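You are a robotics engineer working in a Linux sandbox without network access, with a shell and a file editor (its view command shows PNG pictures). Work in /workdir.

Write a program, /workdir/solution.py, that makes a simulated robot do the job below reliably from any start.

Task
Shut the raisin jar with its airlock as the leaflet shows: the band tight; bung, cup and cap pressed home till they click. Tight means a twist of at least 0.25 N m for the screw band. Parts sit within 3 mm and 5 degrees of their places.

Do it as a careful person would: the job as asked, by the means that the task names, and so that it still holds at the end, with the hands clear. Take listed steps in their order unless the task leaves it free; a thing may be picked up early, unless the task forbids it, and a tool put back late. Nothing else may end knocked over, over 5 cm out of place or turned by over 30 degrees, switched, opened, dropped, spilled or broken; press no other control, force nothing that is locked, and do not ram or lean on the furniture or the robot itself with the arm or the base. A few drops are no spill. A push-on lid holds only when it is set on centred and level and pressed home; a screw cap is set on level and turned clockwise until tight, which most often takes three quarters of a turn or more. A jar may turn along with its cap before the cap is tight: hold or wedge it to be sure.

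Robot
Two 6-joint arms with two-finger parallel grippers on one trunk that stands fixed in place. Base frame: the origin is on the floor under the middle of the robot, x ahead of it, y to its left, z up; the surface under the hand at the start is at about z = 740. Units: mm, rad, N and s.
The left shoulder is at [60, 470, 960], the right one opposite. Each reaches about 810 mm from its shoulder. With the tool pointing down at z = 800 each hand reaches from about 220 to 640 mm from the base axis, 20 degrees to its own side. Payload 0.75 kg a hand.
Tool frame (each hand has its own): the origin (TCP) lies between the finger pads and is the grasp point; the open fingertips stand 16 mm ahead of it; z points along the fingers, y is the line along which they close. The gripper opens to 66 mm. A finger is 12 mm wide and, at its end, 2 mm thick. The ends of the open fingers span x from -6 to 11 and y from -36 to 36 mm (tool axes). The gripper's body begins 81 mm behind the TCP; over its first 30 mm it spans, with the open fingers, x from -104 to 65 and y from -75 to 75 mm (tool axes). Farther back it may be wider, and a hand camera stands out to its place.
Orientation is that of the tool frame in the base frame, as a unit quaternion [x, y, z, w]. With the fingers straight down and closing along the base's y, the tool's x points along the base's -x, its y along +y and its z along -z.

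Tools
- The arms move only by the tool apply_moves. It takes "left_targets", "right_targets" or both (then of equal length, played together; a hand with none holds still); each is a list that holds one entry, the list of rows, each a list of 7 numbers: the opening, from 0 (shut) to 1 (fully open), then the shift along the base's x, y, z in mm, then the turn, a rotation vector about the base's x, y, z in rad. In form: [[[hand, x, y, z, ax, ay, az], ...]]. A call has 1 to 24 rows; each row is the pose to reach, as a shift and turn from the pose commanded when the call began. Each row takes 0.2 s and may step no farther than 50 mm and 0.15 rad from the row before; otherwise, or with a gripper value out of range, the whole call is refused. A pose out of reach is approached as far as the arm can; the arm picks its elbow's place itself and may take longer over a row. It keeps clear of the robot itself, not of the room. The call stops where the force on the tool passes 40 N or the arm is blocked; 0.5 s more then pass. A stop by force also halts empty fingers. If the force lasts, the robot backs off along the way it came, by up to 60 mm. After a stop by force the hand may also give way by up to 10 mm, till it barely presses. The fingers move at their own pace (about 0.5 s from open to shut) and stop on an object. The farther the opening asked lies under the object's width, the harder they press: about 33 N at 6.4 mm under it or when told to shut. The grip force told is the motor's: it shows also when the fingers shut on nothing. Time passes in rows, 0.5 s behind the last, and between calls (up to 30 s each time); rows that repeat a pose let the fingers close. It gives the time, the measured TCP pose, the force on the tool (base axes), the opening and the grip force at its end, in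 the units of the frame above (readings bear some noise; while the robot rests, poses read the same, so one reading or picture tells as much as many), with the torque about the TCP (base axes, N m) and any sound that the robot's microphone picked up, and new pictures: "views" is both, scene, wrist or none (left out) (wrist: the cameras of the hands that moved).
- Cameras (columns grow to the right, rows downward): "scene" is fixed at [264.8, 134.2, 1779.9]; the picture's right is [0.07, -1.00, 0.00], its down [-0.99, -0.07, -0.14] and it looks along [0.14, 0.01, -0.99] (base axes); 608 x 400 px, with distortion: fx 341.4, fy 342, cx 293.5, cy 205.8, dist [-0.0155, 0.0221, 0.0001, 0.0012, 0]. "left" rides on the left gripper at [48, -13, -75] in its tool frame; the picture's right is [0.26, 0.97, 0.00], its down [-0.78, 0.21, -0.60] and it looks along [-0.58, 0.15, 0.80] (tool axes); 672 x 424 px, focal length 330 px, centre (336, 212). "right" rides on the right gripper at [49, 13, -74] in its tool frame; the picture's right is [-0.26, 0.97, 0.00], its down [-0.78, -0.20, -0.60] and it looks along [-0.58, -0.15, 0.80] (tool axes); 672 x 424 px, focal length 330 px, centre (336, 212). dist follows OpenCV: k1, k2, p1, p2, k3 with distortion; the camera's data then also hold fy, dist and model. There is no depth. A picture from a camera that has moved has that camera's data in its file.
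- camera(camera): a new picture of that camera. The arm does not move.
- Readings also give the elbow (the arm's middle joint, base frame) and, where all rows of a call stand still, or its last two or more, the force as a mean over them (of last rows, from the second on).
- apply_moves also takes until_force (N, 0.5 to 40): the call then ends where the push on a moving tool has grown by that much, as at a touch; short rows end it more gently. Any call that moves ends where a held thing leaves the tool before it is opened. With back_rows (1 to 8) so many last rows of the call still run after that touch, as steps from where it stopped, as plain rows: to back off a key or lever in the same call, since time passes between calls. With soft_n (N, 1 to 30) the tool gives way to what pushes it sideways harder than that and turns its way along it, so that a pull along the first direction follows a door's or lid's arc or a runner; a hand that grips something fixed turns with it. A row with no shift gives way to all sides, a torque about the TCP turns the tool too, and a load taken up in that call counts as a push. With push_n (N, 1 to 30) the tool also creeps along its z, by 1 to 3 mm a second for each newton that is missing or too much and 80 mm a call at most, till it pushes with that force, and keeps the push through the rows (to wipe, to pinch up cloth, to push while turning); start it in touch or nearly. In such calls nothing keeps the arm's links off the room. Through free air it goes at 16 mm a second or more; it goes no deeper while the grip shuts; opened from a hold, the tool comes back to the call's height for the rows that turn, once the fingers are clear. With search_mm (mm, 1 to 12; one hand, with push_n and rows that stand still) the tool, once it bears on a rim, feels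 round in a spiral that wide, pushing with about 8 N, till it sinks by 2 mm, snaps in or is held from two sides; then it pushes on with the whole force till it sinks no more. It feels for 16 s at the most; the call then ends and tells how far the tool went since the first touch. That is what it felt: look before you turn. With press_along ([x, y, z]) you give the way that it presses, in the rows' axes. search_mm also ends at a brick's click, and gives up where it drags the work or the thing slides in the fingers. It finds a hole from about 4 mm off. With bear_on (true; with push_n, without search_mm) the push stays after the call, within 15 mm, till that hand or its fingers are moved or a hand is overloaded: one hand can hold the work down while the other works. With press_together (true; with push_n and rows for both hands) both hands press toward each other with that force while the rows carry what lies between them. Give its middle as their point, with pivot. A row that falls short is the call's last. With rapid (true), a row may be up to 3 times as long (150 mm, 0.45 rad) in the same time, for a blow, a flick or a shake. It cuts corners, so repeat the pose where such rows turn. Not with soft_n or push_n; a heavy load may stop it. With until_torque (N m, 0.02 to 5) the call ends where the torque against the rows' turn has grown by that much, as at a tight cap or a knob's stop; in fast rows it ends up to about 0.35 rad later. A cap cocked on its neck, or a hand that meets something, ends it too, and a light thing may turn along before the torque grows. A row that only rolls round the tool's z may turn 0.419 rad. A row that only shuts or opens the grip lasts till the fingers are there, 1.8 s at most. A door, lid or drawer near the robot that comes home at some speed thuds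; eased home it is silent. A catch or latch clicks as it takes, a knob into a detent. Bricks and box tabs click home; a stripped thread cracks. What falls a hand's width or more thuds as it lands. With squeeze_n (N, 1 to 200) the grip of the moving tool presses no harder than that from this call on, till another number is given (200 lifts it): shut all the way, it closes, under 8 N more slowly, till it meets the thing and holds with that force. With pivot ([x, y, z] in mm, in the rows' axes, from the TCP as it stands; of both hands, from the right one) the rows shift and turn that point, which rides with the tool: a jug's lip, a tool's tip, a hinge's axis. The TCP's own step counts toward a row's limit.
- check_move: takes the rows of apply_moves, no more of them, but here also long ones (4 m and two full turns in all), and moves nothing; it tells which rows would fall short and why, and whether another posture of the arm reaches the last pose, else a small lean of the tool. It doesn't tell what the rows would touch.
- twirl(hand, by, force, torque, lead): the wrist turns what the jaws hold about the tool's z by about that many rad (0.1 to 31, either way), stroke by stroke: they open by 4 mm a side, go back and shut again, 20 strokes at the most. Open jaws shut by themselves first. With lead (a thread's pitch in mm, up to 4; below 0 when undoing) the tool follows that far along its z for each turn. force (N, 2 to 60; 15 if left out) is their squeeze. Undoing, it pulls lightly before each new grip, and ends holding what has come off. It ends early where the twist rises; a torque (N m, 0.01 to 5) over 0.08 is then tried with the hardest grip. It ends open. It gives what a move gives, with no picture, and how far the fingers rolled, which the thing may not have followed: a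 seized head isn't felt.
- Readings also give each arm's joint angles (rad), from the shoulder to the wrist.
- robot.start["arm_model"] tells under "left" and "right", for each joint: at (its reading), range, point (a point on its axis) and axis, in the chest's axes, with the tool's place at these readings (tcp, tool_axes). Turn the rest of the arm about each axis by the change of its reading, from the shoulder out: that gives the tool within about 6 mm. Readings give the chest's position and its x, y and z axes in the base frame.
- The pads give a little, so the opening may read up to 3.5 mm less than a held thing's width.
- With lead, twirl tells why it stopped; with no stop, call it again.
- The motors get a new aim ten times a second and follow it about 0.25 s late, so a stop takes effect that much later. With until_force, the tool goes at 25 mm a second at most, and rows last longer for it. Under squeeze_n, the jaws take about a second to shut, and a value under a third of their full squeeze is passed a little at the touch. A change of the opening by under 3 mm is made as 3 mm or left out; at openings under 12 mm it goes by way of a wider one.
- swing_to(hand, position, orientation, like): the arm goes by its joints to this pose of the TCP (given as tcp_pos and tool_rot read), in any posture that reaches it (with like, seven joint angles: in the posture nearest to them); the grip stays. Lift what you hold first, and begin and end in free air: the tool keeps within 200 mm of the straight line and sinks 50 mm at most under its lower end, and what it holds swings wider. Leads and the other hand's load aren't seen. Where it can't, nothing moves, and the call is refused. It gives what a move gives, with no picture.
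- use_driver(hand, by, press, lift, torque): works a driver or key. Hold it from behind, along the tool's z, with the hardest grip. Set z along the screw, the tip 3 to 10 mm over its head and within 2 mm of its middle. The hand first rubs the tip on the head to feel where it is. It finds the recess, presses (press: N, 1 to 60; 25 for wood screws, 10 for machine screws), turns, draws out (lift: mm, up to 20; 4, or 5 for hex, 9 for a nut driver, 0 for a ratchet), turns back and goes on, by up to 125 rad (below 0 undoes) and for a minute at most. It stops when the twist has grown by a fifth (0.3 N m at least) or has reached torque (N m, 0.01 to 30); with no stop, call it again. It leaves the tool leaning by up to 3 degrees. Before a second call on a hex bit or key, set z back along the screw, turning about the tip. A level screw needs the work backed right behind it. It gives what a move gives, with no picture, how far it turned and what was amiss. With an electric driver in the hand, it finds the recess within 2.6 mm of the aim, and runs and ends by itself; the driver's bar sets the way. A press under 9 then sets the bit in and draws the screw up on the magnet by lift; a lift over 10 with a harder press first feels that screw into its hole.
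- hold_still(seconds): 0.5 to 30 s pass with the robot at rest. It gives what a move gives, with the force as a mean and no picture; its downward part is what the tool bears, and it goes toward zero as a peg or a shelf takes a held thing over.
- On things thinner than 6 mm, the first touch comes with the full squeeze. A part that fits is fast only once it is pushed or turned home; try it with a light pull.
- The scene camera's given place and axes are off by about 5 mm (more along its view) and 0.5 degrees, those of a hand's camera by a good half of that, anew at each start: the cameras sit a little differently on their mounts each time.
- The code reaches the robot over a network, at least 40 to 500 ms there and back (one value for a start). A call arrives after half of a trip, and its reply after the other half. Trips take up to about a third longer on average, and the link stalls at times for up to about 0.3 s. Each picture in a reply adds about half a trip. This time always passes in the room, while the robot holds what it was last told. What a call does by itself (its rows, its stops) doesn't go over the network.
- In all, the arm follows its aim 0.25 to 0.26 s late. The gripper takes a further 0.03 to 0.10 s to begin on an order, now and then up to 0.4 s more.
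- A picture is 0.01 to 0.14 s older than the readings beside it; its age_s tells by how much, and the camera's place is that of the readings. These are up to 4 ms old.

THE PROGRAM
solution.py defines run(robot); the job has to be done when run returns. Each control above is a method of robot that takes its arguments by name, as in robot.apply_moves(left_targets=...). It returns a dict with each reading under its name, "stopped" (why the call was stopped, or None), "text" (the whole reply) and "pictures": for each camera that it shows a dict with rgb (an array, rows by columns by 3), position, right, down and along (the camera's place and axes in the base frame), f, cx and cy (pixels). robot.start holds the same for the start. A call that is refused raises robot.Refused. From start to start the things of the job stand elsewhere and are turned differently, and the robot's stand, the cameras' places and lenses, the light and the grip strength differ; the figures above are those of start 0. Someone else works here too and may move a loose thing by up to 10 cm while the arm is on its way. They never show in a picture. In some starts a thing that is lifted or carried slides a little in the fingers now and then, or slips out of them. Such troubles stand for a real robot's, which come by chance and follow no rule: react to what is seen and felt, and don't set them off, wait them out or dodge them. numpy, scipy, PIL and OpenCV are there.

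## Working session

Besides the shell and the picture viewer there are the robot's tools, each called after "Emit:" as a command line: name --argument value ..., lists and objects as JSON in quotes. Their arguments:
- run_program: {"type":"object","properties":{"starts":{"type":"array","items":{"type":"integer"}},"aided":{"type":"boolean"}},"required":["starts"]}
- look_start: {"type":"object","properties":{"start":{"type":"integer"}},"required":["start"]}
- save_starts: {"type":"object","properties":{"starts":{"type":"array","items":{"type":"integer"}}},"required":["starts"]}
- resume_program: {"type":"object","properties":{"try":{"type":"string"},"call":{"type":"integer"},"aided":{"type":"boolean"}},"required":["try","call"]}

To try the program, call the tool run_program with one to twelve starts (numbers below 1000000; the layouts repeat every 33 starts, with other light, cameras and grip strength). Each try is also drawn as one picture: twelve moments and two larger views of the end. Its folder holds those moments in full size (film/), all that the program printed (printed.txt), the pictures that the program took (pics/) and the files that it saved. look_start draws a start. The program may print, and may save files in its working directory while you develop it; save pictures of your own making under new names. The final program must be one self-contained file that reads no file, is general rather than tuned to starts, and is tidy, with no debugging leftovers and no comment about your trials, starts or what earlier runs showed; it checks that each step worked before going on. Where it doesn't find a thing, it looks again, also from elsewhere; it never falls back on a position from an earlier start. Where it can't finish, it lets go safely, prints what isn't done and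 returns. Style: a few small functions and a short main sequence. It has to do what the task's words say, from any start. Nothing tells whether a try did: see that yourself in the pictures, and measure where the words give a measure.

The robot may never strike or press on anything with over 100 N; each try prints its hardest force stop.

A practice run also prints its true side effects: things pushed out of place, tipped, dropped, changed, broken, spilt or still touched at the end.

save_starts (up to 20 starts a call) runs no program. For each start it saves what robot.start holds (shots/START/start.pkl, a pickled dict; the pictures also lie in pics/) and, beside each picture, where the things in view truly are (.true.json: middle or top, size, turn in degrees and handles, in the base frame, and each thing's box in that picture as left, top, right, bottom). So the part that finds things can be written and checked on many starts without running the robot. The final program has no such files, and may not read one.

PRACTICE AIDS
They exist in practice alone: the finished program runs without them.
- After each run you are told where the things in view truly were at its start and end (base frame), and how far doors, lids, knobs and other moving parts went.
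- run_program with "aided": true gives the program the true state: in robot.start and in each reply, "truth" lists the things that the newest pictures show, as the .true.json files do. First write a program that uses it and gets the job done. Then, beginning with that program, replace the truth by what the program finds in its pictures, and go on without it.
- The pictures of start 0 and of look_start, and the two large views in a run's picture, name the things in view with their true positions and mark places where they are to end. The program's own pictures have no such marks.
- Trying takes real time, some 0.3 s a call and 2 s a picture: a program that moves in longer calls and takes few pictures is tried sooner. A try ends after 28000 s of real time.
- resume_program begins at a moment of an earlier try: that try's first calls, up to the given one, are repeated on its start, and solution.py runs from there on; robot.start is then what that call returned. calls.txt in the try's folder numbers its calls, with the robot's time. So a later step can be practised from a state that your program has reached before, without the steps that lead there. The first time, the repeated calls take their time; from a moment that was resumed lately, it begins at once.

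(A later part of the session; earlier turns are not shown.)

Emit:
run_program --starts '[0,3,5,6,101,130]' --aided true

```text
start 0: the program ran to its end; ended at 872 s after 483 calls; force stops 0; side effects: none; picture: runs/024_start0/film.png
truly, at the start (base frame, mm): raisin jar middle [509.0, 94.0, 799.0], turned 101.0 degrees; stoneware weight middle [362.0, 124.0, 752.0], turned -160.0 degrees; jar seal middle [485.0, 224.0, 745.0], turned 19.0 degrees; lid disc middle [282.0, 154.0, 750.0], turned -154.0 degrees; airlock bell middle [602.0, 130.0, 755.0], turned 21.0 degrees; screw band middle [438.0, -36.0, 750.0], turned -87.0 degrees; bored bung middle [283.0, 54.0, 749.0], turned -125.0 degrees; airlock cup middle [618.0, -35.0, 756.0], turned -40.0 degrees; vent cap middle [349.0, 0.0, 746.0], turned 78.0 degrees; airlock block middle [540.0, -70.0, 750.0], turned -90.0 degrees; dried starter pack middle [335.0, 375.0, 748.0], turned -4.0 degrees; salt pack middle [445.0, 375.0, 748.0], turned 5.0 degrees; malt tin middle [545.0, 380.0, 748.0], turned -90.0 degrees; brown mailer right inner wall middle [401.0, 479.0, 741.0], turned to -0.0 degrees (shut 90.0, open 0.0); brown mailer right wall top middle [401.0, 512.0, 741.0], turned to -0.0 degrees (shut 90.0, open 0.0)
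truly, at the end (base frame, mm): raisin jar middle [356.0, 132.0, 799.0], turned 19.0 degrees; lid disc middle [357.0, 132.0, 866.0], turned 44.0 degrees; airlock bell middle [602.0, 130.0, 755.0], turned 21.0 degrees; screw band middle [356.0, 132.0, 857.0], turned 16.0 degrees; bored bung middle [357.0, 132.0, 876.0], turned -171.0 degrees; airlock cup middle [618.0, -35.0, 756.0], turned -40.0 degrees; vent cap middle [349.0, 0.0, 746.0], turned 78.0 degrees; brown mailer right front ear middle [320.0, 558.0, 741.0], turned to -0.0 degrees (shut 90.0, open 0.0); brown mailer right outer wall middle [401.0, 546.0, 741.0], turned to -0.0 degrees (shut 90.0, open 0.0); brown mailer right wall top middle [401.0, 512.0, 741.0], turned to -0.0 degrees (shut 90.0, open 0.0); brown mailer front wall middle [319.0, 670.0, 741.0], turned to 0.0 degrees (shut 90.0, open 0.0); brown mailer right inner wall middle [401.0, 479.0, 741.0], turned to -0.0 degrees (shut 90.0, open 0.0); brown mailer middle [401.0, 670.0, 741.0], turned -90.0 degrees; dried starter pack middle [335.0, 375.0, 748.0], turned -4.0 degrees; mill deck middle [490.0, -493.0, 758.0], turned -90.0 degrees; brown mailer right back ear middle [482.0, 558.0, 741.0], turned to 0.0 degrees (shut 90.0, open 0.0)
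truly, parts that move: brown mailer right inner wall turns from 90 (shut) to 0 (open) degrees: -0 at the start, -0 to -0 on the way, -0 at the end; brown mailer right wall top turns from 90 (shut) to 0 (open) degrees: -0 at the start, -0 to -0 on the way, -0 at the end; brown mailer right front ear turns from 90 (shut) to 0 (open) degrees: -0 at the start, -0 to -0 on the way, -0 at the end; brown mailer right outer wall turns from 90 (shut) to 0 (open) degrees: -0 at the start, -0 to -0 on the way, -0 at the end; brown mailer front wall turns from 90 (shut) to 0 (open) degrees: 0 at the start, 0 to 0 on the way, 0 at the end; brown mailer right back ear turns from 90 (shut) to 0 (open) degrees: 0 at the start, 0 to 0 on the way, 0 at the end
the fingers met something by the cup
the fingers met something by the cup
the fingers met something by the cup
the fingers met something by the cup

start 3: the program ran to its end; ended at 933 s after 494 calls; force stops 0; side effects: none; picture: runs/024_start3/film.png
truly, at the start (base frame, mm): raisin jar middle [404.0, -46.0, 799.0], turned 1.0 degrees; stoneware weight middle [355.0, 179.0, 752.0], turned 122.0 degrees; jar seal middle [431.0, 90.0, 745.0], turned 4.0 degrees; lid disc middle [341.0, 95.0, 750.0], turned -16.0 degrees; airlock bell middle [318.0, -72.0, 755.0], turned -106.0 degrees; screw band middle [321.0, -152.0, 750.0], turned 81.0 degrees; bored bung middle [303.0, 12.0, 749.0], turned 176.0 degrees; airlock cup middle [501.0, -195.0, 756.0], turned -54.0 degrees; vent cap middle [552.0, 19.0, 746.0], turned -99.0 degrees; airlock block middle [490.0, -120.0, 750.0], turned -90.0 degrees; dried starter pack middle [285.0, 325.0, 748.0], turned -4.0 degrees; salt pack middle [395.0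, 325.0, 748.0], turned 5.0 degrees; malt tin middle [495.0, 330.0, 748.0], turned -90.0 degrees; leaflet middle [717.0, 22.0, 873.0], turned -93.0 degrees
truly, at the end (base frame, mm): raisin jar middle [390.0, -56.0, 799.0], turned -62.0 degrees; lid disc middle [390.0, -56.0, 866.0], turned -93.0 degrees; airlock bell middle [390.0, -55.0, 928.0], turned -71.0 degrees; screw band middle [390.0, -56.0, 857.0], turned -137.0 degrees; bored bung middle [390.0, -56.0, 876.0], turned -153.0 degrees; airlock cup middle [390.0, -56.0, 909.0], turned -166.0 degrees; vent cap middle [390.0, -56.0, 944.0], turned -114.0 degrees; brown mailer right front ear middle [270.0, 508.0, 741.0], turned to -0.0 degrees (shut 90.0, open 0.0); brown mailer front wall middle [269.0, 620.0, 741.0], turned to 0.0 degrees (shut 90.0, open 0.0); brown mailer middle [351.0, 620.0, 741.0], turned -90.0 degrees; brown mailer right outer wall middle [351.0, 496.0, 741.0], turned to -0.0 degrees (shut 90.0, open 0.0); brown mailer right wall top middle [351.0, 462.0, 741.0], turned to -0.0 degrees (shut 90.0, open 0.0); mill deck middle [440.0, -543.0, 758.0], turned -90.0 degrees; brown mailer right inner wall middle [351.0, 429.0, 741.0], turned to -0.0 degrees (shut 90.0, open 0.0); brown mailer right back ear middle [432.0, 508.0, 741.0], turned to 0.0 degrees (shut 90.0, open 0.0); brown mailer back wall middle [433.0, 620.0, 741.0], turned to -0.0 degrees (shut 90.0, open 0.0)
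truly, parts that move: brown mailer right front ear turns from 90 (shut) to 0 (open) degrees: -0 at the start, -0 to -0 on the way, -0 at the end; brown mailer front wall turns from 90 (shut) to 0 (open) degrees: 0 at the start, 0 to 0 on the way, 0 at the end; brown mailer right outer wall turns from 90 (shut) to 0 (open) degrees: -0 at the start, -0 to -0 on the way, -0 at the end; brown mailer right wall top turns from 90 (shut) to 0 (open) degrees: -0 at the start, -0 to -0 on the way, -0 at the end; brown mailer right inner wall turns from 90 (shut) to 0 (open) degrees: -0 at the start, -0 to -0 on the way, -0 at the end; brown mailer right back ear turns from 90 (shut) to 0 (open) degrees: 0 at the start, 0 to 0 on the way, 0 at the end; brown mailer back wall turns from 90 (shut) to 0 (open) degrees: -0 at the start, -0 to -0 on the way, -0 at the end
the cup lies another way

start 5: the program ran to its end; ended at 865 s after 408 calls; force stops 2, the hardest at 40 N; side effects: none; picture: runs/024_start5/film.png
truly, at the start (base frame, mm): raisin jar middle [520.0, -1.0, 799.0], turned -25.0 degrees; stoneware weight middle [303.0, 13.0, 752.0], turned -163.0 degrees; jar seal middle [416.0, -37.0, 745.0], turned 164.0 degrees; lid disc middle [607.0, 128.0, 750.0], turned -77.0 degrees; airlock bell middle [358.0, -267.0, 755.0], turned 19.0 degrees; screw band middle [364.0, -149.0, 750.0], turned -142.0 degrees; bored bung middle [289.0, -152.0, 749.0], turned 156.0 degrees; airlock cup middle [621.0, -160.0, 756.0], turned 87.0 degrees; vent cap middle [478.0, 106.0, 746.0], turned -93.0 degrees; dried starter pack middle [335.0, 225.0, 748.0], turned -4.0 degrees; salt pack middle [445.0, 225.0, 748.0], turned 5.0 degrees; brown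 mailer right inner wall middle [401.0, 329.0, 741.0], turned to -0.0 degrees (shut 90.0, open 0.0); airlock block middle [540.0, -220.0, 750.0], turned -90.0 degrees; brown mailer right wall top middle [401.0, 362.0, 741.0], turned to -0.0 degrees (shut 90.0, open 0.0)
truly, at the end (base frame, mm): raisin jar middle [378.0, 126.0, 799.0], turned -74.0 degrees; lid disc middle [379.0, 126.0, 866.0], turned -140.0 degrees; airlock bell middle [358.0, -267.0, 755.0], turned 19.0 degrees; screw band middle [378.0, 126.0, 857.0], turned 11.0 degrees; bored bung middle [379.0, 126.0, 876.0], turned -173.0 degrees; airlock cup middle [621.0, -160.0, 756.0], turned 87.0 degrees; vent cap middle [478.0, 106.0, 746.0], turned -93.0 degrees; airlock block middle [540.0, -220.0, 750.0], turned -90.0 degrees; leaflet middle [782.0, -64.0, 873.0], turned -87.0 degrees; brown mailer front wall middle [319.0, 520.0, 741.0], turned to 0.0 degrees (shut 90.0, open 0.0); brown mailer left front ear middle [320.0, 633.0, 741.0], turned to -0.0 degrees (shut 90.0, open 0.0); brown mailer middle [401.0, 520.0, 741.0], turned -90.0 degrees; brown mailer left outer wall middle [401.0, 644.0, 741.0], turned to -0.0 degrees (shut 90.0, open 0.0); brown mailer right front ear middle [320.0, 408.0, 741.0], turned to -0.0 degrees (shut 90.0, open 0.0); brown mailer left wall top middle [401.0, 678.0, 741.0], turned to -0.0 degrees (shut 90.0, open 0.0); brown mailer left inner wall middle [401.0, 711.0, 741.0], turned to -0.0 degrees (shut 90.0, open 0.0)
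truly, parts that move: brown mailer right inner wall turns from 90 (shut) to 0 (open) degrees: -0 at the start, -0 to -0 on the way, -0 at the end; brown mailer right wall top turns from 90 (shut) to 0 (open) degrees: -0 at the start, -0 to -0 on the way, -0 at the end; brown mailer front wall turns from 90 (shut) to 0 (open) degrees: 0 at the start, 0 to 0 on the way, 0 at the end; brown mailer left front ear turns from 90 (shut) to 0 (open) degrees: -0 at the start, -0 to -0 on the way, -0 at the end; brown mailer left outer wall turns from 90 (shut) to 0 (open) degrees: -0 at the start, -0 to -0 on the way, -0 at the end; brown mailer right front ear turns from 90 (shut) to 0 (open) degrees: -0 at the start, -0 to -0 on the way, -0 at the end; brown mailer left wall top turns from 90 (shut) to 0 (open) degrees: -0 at the start, -0 to -0 on the way, -0 at the end; brown mailer left inner wall turns from 90 (shut) to 0 (open) degrees: -0 at the start, -0 to -0 on the way, -0 at the end
the jar is not where it was
the seal is not to be seen on the jar
the right arm was stopped on its way
/harness.py", line 101, in drive
    try: main(P)
         ~~~~^^^
  File "solution.py", line 1109, in run
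    recover(bench)
    ~~~~~~~^^^^^^^
  File "solution.py", line 1092, in recover
    hand.shift(hand.up * 45, step=12)
    ~~~~~~~~~~^^^^^^^^^^^^^^^^^^^^^^^
  File "solution.py", line 120, in shift
    return self.follow([(self.aim[0] + by, self.aim[1])], **how)
           ~~~~~~~~~~~^^^^^^^^^^^^^^^^^^^^^^^^^^^^^^^^^^^^^^^^^^
  File "solution.py", line 116, in follow
    raise Setback(f'the {self.side} arm was stopped on its way')
<run_path>.Setback: the right arm was stopped on its way

start 6: the program ran to its end; ended at 991 s after 612 calls; force stops 0; side effects: none; picture: runs/024_start6/film.png
truly, at the start (base frame, mm): raisin jar middle [486.0, 119.0, 799.0], turned -158.0 degrees; stoneware weight middle [404.0, 302.0, 752.0], turned 63.0 degrees; jar seal middle [485.0, 244.0, 745.0], turned -38.0 degrees; lid disc middle [601.0, 131.0, 750.0], turned -8.0 degrees; airlock bell middle [341.0, -88.0, 755.0], turned 160.0 degrees; screw band middle [423.0, -131.0, 750.0], turned 96.0 degrees; bored bung middle [414.0, 200.0, 749.0], turned -176.0 degrees; airlock cup middle [561.0, 17.0, 756.0], turned -28.0 degrees; vent cap middle [340.0, 58.0, 746.0], turned 57.0 degrees; dried starter pack middle [385.0, 375.0, 748.0], turned -4.0 degrees; airlock block middle [590.0, -70.0, 750.0], turned -90.0 degrees; salt pack middle [495.0, 375.0, 748.0], turned 5.0 degrees
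truly, at the end (base frame, mm): raisin jar middle [428.0, 142.0, 799.0], turned 136.0 degrees; lid disc middle [429.0, 142.0, 866.0], turned -92.0 degrees; screw band middle [428.0, 142.0, 857.0], turned -140.0 degrees; bored bung middle [429.0, 142.0, 876.0], turned -130.0 degrees; airlock cup middle [429.0, 142.0, 909.0], turned -125.0 degrees; vent cap middle [429.0, 142.0, 945.0], turned 145.0 degrees; brown mailer right front ear middle [370.0, 558.0, 741.0], turned to -0.0 degrees (shut 90.0, open 0.0); brown mailer right outer wall middle [451.0, 546.0, 741.0], turned to -0.0 degrees (shut 90.0, open 0.0); brown mailer right wall top middle [451.0, 512.0, 741.0], turned to -0.0 degrees (shut 90.0, open 0.0); brown mailer right inner wall middle [451.0, 479.0, 741.0], turned to -0.0 degrees (shut 90.0, open 0.0); dried starter pack middle [385.0, 375.0, 748.0], turned -4.0 degrees; brown mailer middle [451.0, 670.0, 741.0], turned -90.0 degrees; mill deck middle [540.0, -493.0, 758.0], turned -90.0 degrees; brown mailer right back ear middle [532.0, 558.0, 741.0], turned to 0.0 degrees (shut 90.0, open 0.0); salt pack middle [495.0, 375.0, 748.0], turned 5.0 degrees; brown mailer back wall middle [533.0, 670.0, 741.0], turned to -0.0 degrees (shut 90.0, open 0.0)
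truly, parts that move: brown mailer right front ear turns from 90 (shut) to 0 (open) degrees: -0 at the start, -0 to -0 on the way, -0 at the end; brown mailer front wall turns from 90 (shut) to 0 (open) degrees: 0 at the start, 0 to 0 on the way, 0 at the end; brown mailer right outer wall turns from 90 (shut) to 0 (open) degrees: -0 at the start, -0 to -0 on the way, -0 at the end; brown mailer right wall top turns from 90 (shut) to 0 (open) degrees: -0 at the start, -0 to -0 on the way, -0 at the end; brown mailer right inner wall turns from 90 (shut) to 0 (open) degrees: -0 at the start, -0 to -0 on the way, -0 at the end; brown mailer right back ear turns from 90 (shut) to 0 (open) degrees: 0 at the start, 0 to 0 on the way, 0 at the end; brown mailer right lid wing turns from 90 (shut) to 0 (open) degrees: 0 at the start, 0 to 0 on the way, 0 at the end; brown mailer back wall turns from 90 (shut) to 0 (open) degrees: -0 at the start, -0 to -0 on the way, -0 at the end
the seal is no longer there
the fingers met something by the cup
the cap does not click
the cap does not click
the cap does not click
the cap does not click

start 101: the program ran to its end; ended at 89 s after 53 calls; force stops 0; side effects: none; picture: runs/024_start101/film.png
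truly, at the start (base frame, mm): raisin jar middle [455.0, 49.0, 799.0], turned 17.0 degrees; stoneware weight middle [375.0, 202.0, 752.0], turned 44.0 degrees; jar seal middle [525.0, 245.0, 745.0], turned -23.0 degrees; lid disc middle [617.0, 178.0, 750.0], turned 139.0 degrees; airlock bell middle [371.0, -181.0, 755.0], turned 8.0 degrees; screw band middle [404.0, -59.0, 750.0], turned 69.0 degrees; bored bung middle [566.0, 101.0, 749.0], turned -102.0 degrees; airlock cup middle [636.0, 29.0, 756.0], turned 159.0 degrees; vent cap middle [503.0, -73.0, 746.0], turned 44.0 degrees; airlock block middle [590.0, -120.0, 750.0], turned -90.0 degrees; dried starter pack middle [385.0, 325.0, 748.0], turned -4.0 degrees; salt pack middle [495.0, 325.0, 748.0], turned 5.0 degrees
truly, at the end (base frame, mm): raisin jar middle [349.0, 51.0, 799.0], turned 17.0 degrees; stoneware weight middle [347.0, 51.0, 844.0], turned 43.0 degrees; jar seal middle [525.0, 245.0, 745.0], turned -23.0 degrees; lid disc middle [617.0, 178.0, 750.0], turned 139.0 degrees; airlock bell middle [371.0, -181.0, 755.0], turned 8.0 degrees; screw band middle [404.0, -59.0, 750.0], turned 69.0 degrees; bored bung middle [566.0, 101.0, 749.0], turned -102.0 degrees; airlock cup middle [636.0, 29.0, 756.0], turned 159.0 degrees; vent cap middle [503.0, -73.0, 746.0], turned 44.0 degrees; brown mailer right front ear middle [370.0, 508.0, 741.0], turned to -0.0 degrees (shut 90.0, open 0.0); brown mailer front wall middle [369.0, 620.0, 741.0], turned to 0.0 degrees (shut 90.0, open 0.0); brown mailer middle [451.0, 620.0, 741.0], turned -90.0 degrees; brown mailer right outer wall middle [451.0, 496.0, 741.0], turned to -0.0 degrees (shut 90.0, open 0.0); brown mailer right wall top middle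 [451.0, 462.0, 741.0], turned to -0.0 degrees (shut 90.0, open 0.0); brown mailer left front ear middle [370.0, 732.0, 741.0], turned to -0.0 degrees (shut 90.0, open 0.0); brown mailer right inner wall middle [451.0, 429.0, 741.0], turned to -0.0 degrees (shut 90.0, open 0.0)
truly, parts that move: brown mailer right front ear turns from 90 (shut) to 0 (open) degrees: -0 at the start, -0 to -0 on the way, -0 at the end; brown mailer front wall turns from 90 (shut) to 0 (open) degrees: 0 at the start, 0 to 0 on the way, 0 at the end; brown mailer right outer wall turns from 90 (shut) to 0 (open) degrees: -0 at the start, -0 to -0 on the way, -0 at the end; brown mailer right wall top turns from 90 (shut) to 0 (open) degrees: -0 at the start, -0 to -0 on the way, -0 at the end; brown mailer left front ear turns from 90 (shut) to 0 (open) degrees: -0 at the start, -0 to -0 on the way, -0 at the end; brown mailer right inner wall turns from 90 (shut) to 0 (open) degrees: -0 at the start, -0 to -0 on the way, -0 at the end
the left arm was stopped on its way
the weight cannot be reached
the weight cannot be reached
the weight cannot be reached

start 130: the program ran to its end; ended at 741 s after 459 calls; force stops 0; side effects: none; picture: runs/024_start130/film.png
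truly, at the start (base frame, mm): raisin jar middle [601.0, 272.0, 799.0], turned 153.0 degrees; stoneware weight middle [542.0, 47.0, 752.0], turned 125.0 degrees; jar seal middle [665.0, 144.0, 745.0], turned -81.0 degrees; lid disc middle [435.0, 190.0, 750.0], turned -55.0 degrees; airlock bell middle [489.0, -121.0, 755.0], turned -60.0 degrees; screw band middle [426.0, -82.0, 750.0], turned -90.0 degrees; bored bung middle [540.0, 126.0, 749.0], turned -136.0 degrees; airlock cup middle [673.0, -64.0, 756.0], turned 135.0 degrees; vent cap middle [430.0, 26.0, 746.0], turned 111.0 degrees; airlock block middle [590.0, -70.0, 750.0], turned -90.0 degrees; dried starter pack middle [385.0, 375.0, 748.0], turned -4.0 degrees; salt pack middle [495.0, 375.0, 748.0], turned 5.0 degrees; brown mailer right inner wall middle [451.0, 479.0, 741.0], turned to -0.0 degrees (shut 90.0, open 0.0); brown mailer right wall top middle [451.0, 512.0, 741.0], turned to -0.0 degrees (shut 90.0, open 0.0); malt tin middle [595.0, 380.0, 748.0], turned -90.0 degrees; brown mailer right front ear middle [370.0, 558.0, 741.0], turned to -0.0 degrees (shut 90.0, open 0.0)
truly, at the end (base frame, mm): raisin jar middle [497.0, 303.0, 799.0], turned 100.0 degrees; lid disc middle [497.0, 303.0, 866.0], turned -81.0 degrees; airlock bell middle [489.0, -121.0, 755.0], turned -60.0 degrees; screw band middle [497.0, 303.0, 857.0], turned 60.0 degrees; bored bung middle [497.0, 303.0, 876.0], turned -123.0 degrees; airlock cup middle [673.0, -64.0, 756.0], turned 135.0 degrees; vent cap middle [430.0, 26.0, 746.0], turned 111.0 degrees; brown mailer right front ear middle [370.0, 558.0, 741.0], turned to -0.0 degrees (shut 90.0, open 0.0); brown mailer front wall middle [369.0, 670.0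, 741.0], turned to 0.0 degrees (shut 90.0, open 0.0); brown mailer right outer wall middle [451.0, 546.0, 741.0], turned to -0.0 degrees (shut 90.0, open 0.0); brown mailer right wall top middle [451.0, 512.0, 741.0], turned to -0.0 degrees (shut 90.0, open 0.0); brown mailer right inner wall middle [451.0, 479.0, 741.0], turned to -0.0 degrees (shut 90.0, open 0.0); brown mailer middle [451.0, 670.0, 741.0], turned -90.0 degrees; dried starter pack middle [385.0, 375.0, 748.0], turned -4.0 degrees; brown mailer left front ear middle [370.0, 783.0, 741.0], turned to -0.0 degrees (shut 90.0, open 0.0); mill deck middle [540.0, -492.0, 758.0], turned -90.0 degrees
truly, parts that move: brown mailer right inner wall turns from 90 (shut) to 0 (open) degrees: -0 at the start, -0 to -0 on the way, -0 at the end; brown mailer right wall top turns from 90 (shut) to 0 (open) degrees: -0 at the start, -0 to -0 on the way, -0 at the end; brown mailer right front ear turns from 90 (shut) to 0 (open) degrees: -0 at the start, -0 to -0 on the way, -0 at the end; brown mailer front wall turns from 90 (shut) to 0 (open) degrees: 0 at the start, 0 to 0 on the way, 0 at the end; brown mailer right outer wall turns from 90 (shut) to 0 (open) degrees: -0 at the start, -0 to -0 on the way, -0 at the end; brown mailer right back ear turns from 90 (shut) to 0 (open) degrees: 0 at the start, 0 to 0 on the way, 0 at the end; brown mailer right lid wing turns from 90 (shut) to 0 (open) degrees: 0 at the start, 0 to 0 on the way, 0 at the end; brown mailer left front ear turns from 90 (shut) to 0 (open) degrees: -0 at the start, -0 to -0 on the way, -0 at the end
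the disc is not where it seemed to be
the fingers missed the cup
the fingers met something by the cup
the fingers met something by the cup
the fingers met something by the cup
```

```bash
cd /workdir; ls; wc -l src/*.py; cat build.sh; cat lg.sh
```

```text
__pycache__
ba.py
ba2.py
ba3.py
build.sh
c1.py
c2.py
c3.py
c4.py
c5.py
c6.py
dry.py
dry.sh
ed.py
ex1.py
ex2.py
ex3.py
ex4.py
ex5.py
fing.py
fing2.py
harness.py
kin.py
lay.py
lg.sh
lib.py
lib0.py
off.py
old
pic.py
pics
refit.py
refits.py
replay.py
runs
sheet.py
shots
show.py
solution.py
src
start0
t1.py
t10.py
t12.py
t13.py
t14.py
t15.py
t2.py
t3.py
t4.py
t5.py
t6.py
t7.py
t8.py
t9.py
tmp
vis.py
  148 src/a_motion.py
   24 src/b_parts.py
   52 src/c_view.py
   41 src/d_find.py
  122 src/e_fit.py
   61 src/f_hand.py
   66 src/g_plan.py
  104 src/h_bench.py
  226 src/i_grasp.py
  268 src/j_steps.py
 1112 total
#!/bin/bash
# build.sh final | dev | resume RUN CALL
cd /workdir; cat src/[a-z]_*.py > tmp/clean.py; cp tmp/clean.py solution.py
[ "$1" = final ] && exit
[ -f src/zz.py ] && cat src/zz.py >> solution.py
R=None; [ "$1" = resume ] && R="('$2', $3)"
cat >> solution.py <<F


import sys; sys.path.insert(0, '/workdir')
import harness
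_run = run
def run(robot): harness.drive(globals(), _run, robot, $R)
F
#!/bin/bash
# lg.sh RUN [from-pattern] [egrep] : compact log
sed 's/{.until_force.: [0-9]*}//; s/stopped in row \([0-9]*\) ([a-z]* hand): \(.\{0,30\}\).*;/STOP\1 \2;/; s/stopped in row \([0-9]*\) ([a-z]* hand): \(.\{0,25\}\)[^{]*/STOP\1 \2/; s/  */ /g' /workdir/runs/$1/out.txt | awk "/${2:-.}/{f=1} f" | grep -E "${3:-PICK|BOTH|SETBACK|press -|stroke -|DOWN|SHUT|Trace|Error|END|site|SET_}" | cut -c1-${W:-170}
```

```bash
cd /workdir; cat src/a_motion.py src/b_parts.py src/c_view.py
```

```text
from collections import namedtuple
from copy import copy
from functools import cached_property
from heapq import heappop, heappush

import cv2
import numpy as np
from scipy.linalg import block_diag
from scipy.spatial import cKDTree
from scipy.spatial.transform import Rotation as Rot

UP = np.array([0., 0, 1])
TABLE = 740.
SHOULDER = {'left': np.array([60., 470, 960]), 'right': np.array([60., -470, 960])}
UPPER, FORE, HAND = np.hypot(60, 300), 300., 200.
JAWS = 66.


class Setback(Exception):
    """A step didn't work, and has to be begun again."""


def unit(v):
    v = np.asarray(v, float)
    return v / np.maximum(np.linalg.norm(v, axis=-1, keepdims=True), 1e-9)


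def turn(vector):
    return Rot.from_rotvec(vector).as_matrix()


def rotvec(R):
    return Rot.from_matrix(R).as_rotvec()


def rz(a):
    c, s = np.cos(a), np.sin(a)
    return np.array([[c, -s, 0], [s, c, 0], [0, 0, 1]])


def ry(a):
    c, s = np.cos(a), np.sin(a)
    return np.array([[c, 0, s], [0, 1, 0], [-s, 0, c]])


def between(a, b):
    """The shortest rotation that takes direction a to direction b."""
    return turn(unit(np.cross(a, b)) * np.arccos(np.clip(a @ b, -1, 1)))


def tool_rot(heading, tilt=0.):
    """Fingers down, leaning out along the heading by tilt, with the camera behind them."""
    return rz(heading) @ ry(np.pi - tilt)


def bearing(side, p):
    return np.arctan2(p[1] - SHOULDER[side][1], p[0] - SHOULDER[side][0])


def fk(side, q):
    fore = rz(q[0]) @ ry(q[1] + q[2])
    R = fore @ rz(q[3]) @ ry(q[4]) @ rz(q[5])
    return SHOULDER[side] + UPPER * (rz(q[0]) @ ry(q[1]))[:, 2] + FORE * fore[:, 2] + HAND * R[:, 2], R


def ik(side, p, R):
    w = p - HAND * R[:, 2] - SHOULDER[side]
    bend = np.arccos(np.clip((w @ w - UPPER ** 2 - FORE ** 2) / (2 * UPPER * FORE), -1, 1))
    waist = np.arctan2(w[1], w[0])
    lift = np.arctan2(np.hypot(w[0], w[1]), w[2]) - np.arctan2(FORE * np.sin(bend), UPPER + FORE * np.cos(bend))
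    M = (rz(waist) @ ry(lift + bend)).T @ R
    s = 1 if M[0, 2] >= 0 else -1
    return np.array([waist, lift, bend, np.arctan2(s * M[1, 2], s * M[0, 2]),
                     s * np.arccos(np.clip(M[2, 2], -1, 1)), np.arctan2(s * M[2, 1], -s * M[2, 0])])


class Arm:
    """One arm. `pos` and `rot` are read from it, `aim` is the pose it was last told to take."""
    RUN_UP = np.array([.018, .038, .025, .022, -.022, .022])
    STIFFNESS = np.array([150e3, 216e3, 200e3, 60e3, 89e3, 20e3])

    def __init__(self, robot, side):
        self.robot, self.side, self.opening = robot, side, 1.
        self.lag = np.array([-.005, .008, .006, -.003, .003, -.003])
        self.note(robot.start)
        self.aim, self.adrift, self.settled = (self.pos, self.rot), True, self.pos

    def note(self, reply):
        self.reply = reply
        self.pos = np.array(reply[self.side + '_tcp_pos'])
        self.rot = Rot.from_quat(reply[self.side + '_tool_rot']).as_matrix()
        self.width = reply[self.side + '_gripper_width']
        self.force = np.array(reply[self.side + '_force'])
        return reply

    def play(self, poses, **how):
        p0, R0 = self.aim
        rows = [[self.opening, *map(float, p - p0), *map(float, rotvec(R @ R0.T))] for p, R in poses]
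        reply = self.note(self.robot.apply_moves(**{self.side + '_targets': [rows]}, **how))
        self.aim = (self.pos, self.rot) if reply['stopped'] else poses[-1]
        self.adrift = self.adrift or bool(reply['stopped'])
        return reply

    def follow(self, poses, step=40., **how):
        path = [self.aim]
        for p, R in poses:
            p0, R0 = path[-1]
            swing = rotvec(R @ R0.T)
            n = int(max(np.linalg.norm(p - p0) / step, np.linalg.norm(swing) / .14)) + 1
            path += [(p0 + (p - p0) * i / n, turn(swing * i / n) @ R0) for i in range(1, n + 1)]
        for i in range(1, len(path), 24):
            reply = self.play(path[i:i + 24], **how)
            if reply['stopped'] and 'until_force' in how:
                break
            if reply['stopped']:
                raise Setback(f'the {self.side} arm was stopped on its way')
        return reply

    def shift(self, by, **how):
        return self.follow([(self.aim[0] + by, self.aim[1])], **how)

    def jaws(self, width, **how):
        self.opening = float(np.clip(width / JAWS, 0, 1))
        return self.play([self.aim], **how)

    def swing(self, p, R):
        like = np.array(self.reply[self.side + '_joint angles']).tolist()
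        self.note(self.robot.swing_to(hand=self.side, position=p.tolist(), orientation=Rot.from_matrix(R).as_quat().tolist(), like=like))
        self.aim, self.adrift = (p, R), False

    def settle(self, p, R, within=.8, tries=3):
        """Come down to a pose with every joint running the same way each time, so that its friction cancels."""
        for _ in range(tries):
            q = ik(self.side, p, R) - self.lag
            if self.adrift:
                self.swing(*fk(self.side, q - self.RUN_UP))
            reply = self.follow([fk(self.side, q - share * self.RUN_UP) for share in (1, 1, .6, .3, .1, 0)])
            self.lag = self.lag + (ik(self.side, self.pos, self.rot) - q - self.lag) * (.5 if np.linalg.norm(p - self.settled) < 25 else .9)
            self.settled = p
            if np.linalg.norm((p - self.pos) * [1, 1, .3]) < within:
                break
        return reply

    def pressing(self, p, R, force):
        """The aim with which the soft joints push with this force when the tool is held at p, R."""
        q = ik(self.side, p, R)
        levers = np.array([(fk(self.side, q + 1e-4 * e)[0] - fk(self.side, q)[0]) * 1e4 for e in np.eye(6)])
        return fk(self.side, q + levers @ force / self.STIFFNESS)


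Pose = namedtuple('Pose', 'pos axis quality', defaults=(UP, 0.))
Shape = namedtuple('Shape', 'tubes rings domes', defaults=([], []))
Part = namedtuple('Part', 'radius height colour patches tubes seat', defaults=([], 0.))
PARTS = {
    'jar': Part(40, 100, (-.64, .02, .09), [(28, 80), (30, 40)]),
    'weight': Part(21, 23, (-.12, -.32, .12), [(8, 11), (16, 10)], [(0, 20.8, .5, 10.4), (0, 7.8, 11, 22.5)], 92),
    'seal': Part(27, 9, (-.29, .41, -.3), [(23, 8)], [(19.4, 22.1, .7, 6), (19.1, 26.7, 6, 9.3)], 112),
    'disc': Part(27, 14, (.18, -.08, .16), [(17, 9), (23, 8)], [(8.6, 18.5, .6, 6), (8, 26.9, 6.1, 9.1), (9.1, 13, 9.2, 21.1)], 115),
    'band': Part(31, 21, (-.41, .06, -.36), [(25.5, 20), (27, 12)], [(28, 30.4, -.3, 18), (19.8, 30.1, 17.8, 21)], 106.5),
    'bung': Part(13, 19, (-.87, -.07, .17), [(8, 15), (5, 8)], [(4.3, 7.7, 1.2, 10.5), (5.5, 12.9, 10.7, 19.3)], 126.5),
    'cup': Part(44, 28, (.04, -.125, .2), [(9, 16)], [(0, 4.1, 1.2, 15), (0, 7.4, 15, 22), (0, 15.9, 28.2, 50.1), (13.4, 15.9, 51, 76)], 131),
    'bell': Part(10, 30, (-.28, -.66, .55), [(5, 24), (5, 10)], [(0, 9.6, .4, 29.5)], 165),
    'cap': Part(19.5, 12, (-.5, .78, .13), [(6, 11), (14, 9)], [(0, 19.2, .3, 11.8)], 200),
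    'block': Part(24, 20, (-.5, .16, -.05), [(10, 20), (19, 12)], [(4.1, 23.9, .4, 20)])}
GLASS = [[(40.3, 40), (40.4, 84), (38, 90.5), (34.2, 98.3)], [(37.4, 40), (37.6, 83), (31, 96.5)]]


def jar_shape(mounted):
    """The jar with the parts that are on it."""
    tubes = [(ri, ro, lo + PARTS[n].seat, hi + PARTS[n].seat) for n in mounted if n not in ('weight', 'bell') for ri, ro, lo, hi in PARTS[n].tubes]
    mouth, raisins = [(23.2, 118, 1.9)], [(12.9, 92, np.pi), (15.8, 91.5, np.pi)]
    return Shape(tubes, [] if tubes else mouth if mounted else mouth + raisins, GLASS)


class View:
    """One picture and the camera that took it."""

    def __init__(self, picture, shift=0.):
        self.rgb, self.f, self.mid = picture['rgb'], picture['f'], np.array([picture['cx'], picture['cy']]) - .5
        if 'dist' in picture:
            lens = [np.array([[self.f, 0, self.mid[0]], [0, fy, self.mid[1]], [0, 0, 1]]) for fy in (picture['fy'], self.f)]
            self.rgb = cv2.undistort(self.rgb, lens[0], np.array(picture['dist']), None, lens[1])
        self.axes = Rot.from_matrix([picture['right'], picture['down'], picture['along']]).as_matrix()
        self.eye = np.array(picture['position']) + shift
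        self.log = cv2.GaussianBlur(np.log(self.rgb.astype(np.float32) + 20), (0, 0), .8)
        self.open = np.zeros(self.rgb.shape[:2], np.uint8)
        self.open[4:-4, 4:-4] = 1
        self.solids = []

    @cached_property
    def edge_maps(self):
        """How clear an edge lies at each open pixel, for twelve directions across it."""
        gx, gy = cv2.Sobel(self.log, -1, 1, 0, scale=1 / 8), cv2.Sobel(self.log, -1, 0, 1, scale=1 / 8)
        c, s = (cv2.GaussianBlur(g.sum(2), (0, 0), .8) for g in (gx * gx - gy * gy, 2 * gx * gy))
        e = np.sqrt(np.maximum([c * np.float32(np.cos(a)) + s * np.float32(np.sin(a)) for a in np.arange(12) * np.pi / 6], 0))
        return e / (e + .03) * self.open

    def project(self, P):
        q = (P - self.eye) @ self.axes.T
        return q[..., :2] / np.maximum(q[..., 2:], 1) * self.f + self.mid

    def ray(self, pixel):
        return unit(np.r_[(pixel - self.mid) / self.f, 1] @ self.axes)

    def at(self, image, pixels):
        u = np.clip(np.rint(pixels), 0, np.array(image.shape[1::-1]) - 1).astype(int)
        return image[u[..., 1], u[..., 0]]

    def cover(self, P):
        hull = cv2.convexHull(np.int32(self.project(P)))
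        cv2.fillConvexPoly(self.open, hull, 0)
        cv2.polylines(self.open, [hull], True, 0, 7)

    def tints(self):
        """Each pixel's brightness, redness and blueness against the table's."""
        pixels = self.project(table_grid((330, 620), (-200, 330), 6))
        seen = self.at(self.open, pixels) > 0
        d = self.log - np.median(self.at(self.log, pixels)[seen] if seen.sum() > 50 else self.log[self.open > 0], 0)
        return np.dstack([d.mean(2), d[..., 0] - d[..., 1], d[..., 2] - d[..., 1]])


def table_grid(xs, ys, step):
    x, y = np.meshgrid(np.arange(*xs, step), np.arange(*ys, step))
    return np.stack([x, y, np.full(x.shape, TABLE)], -1).reshape(-1, 3)
```

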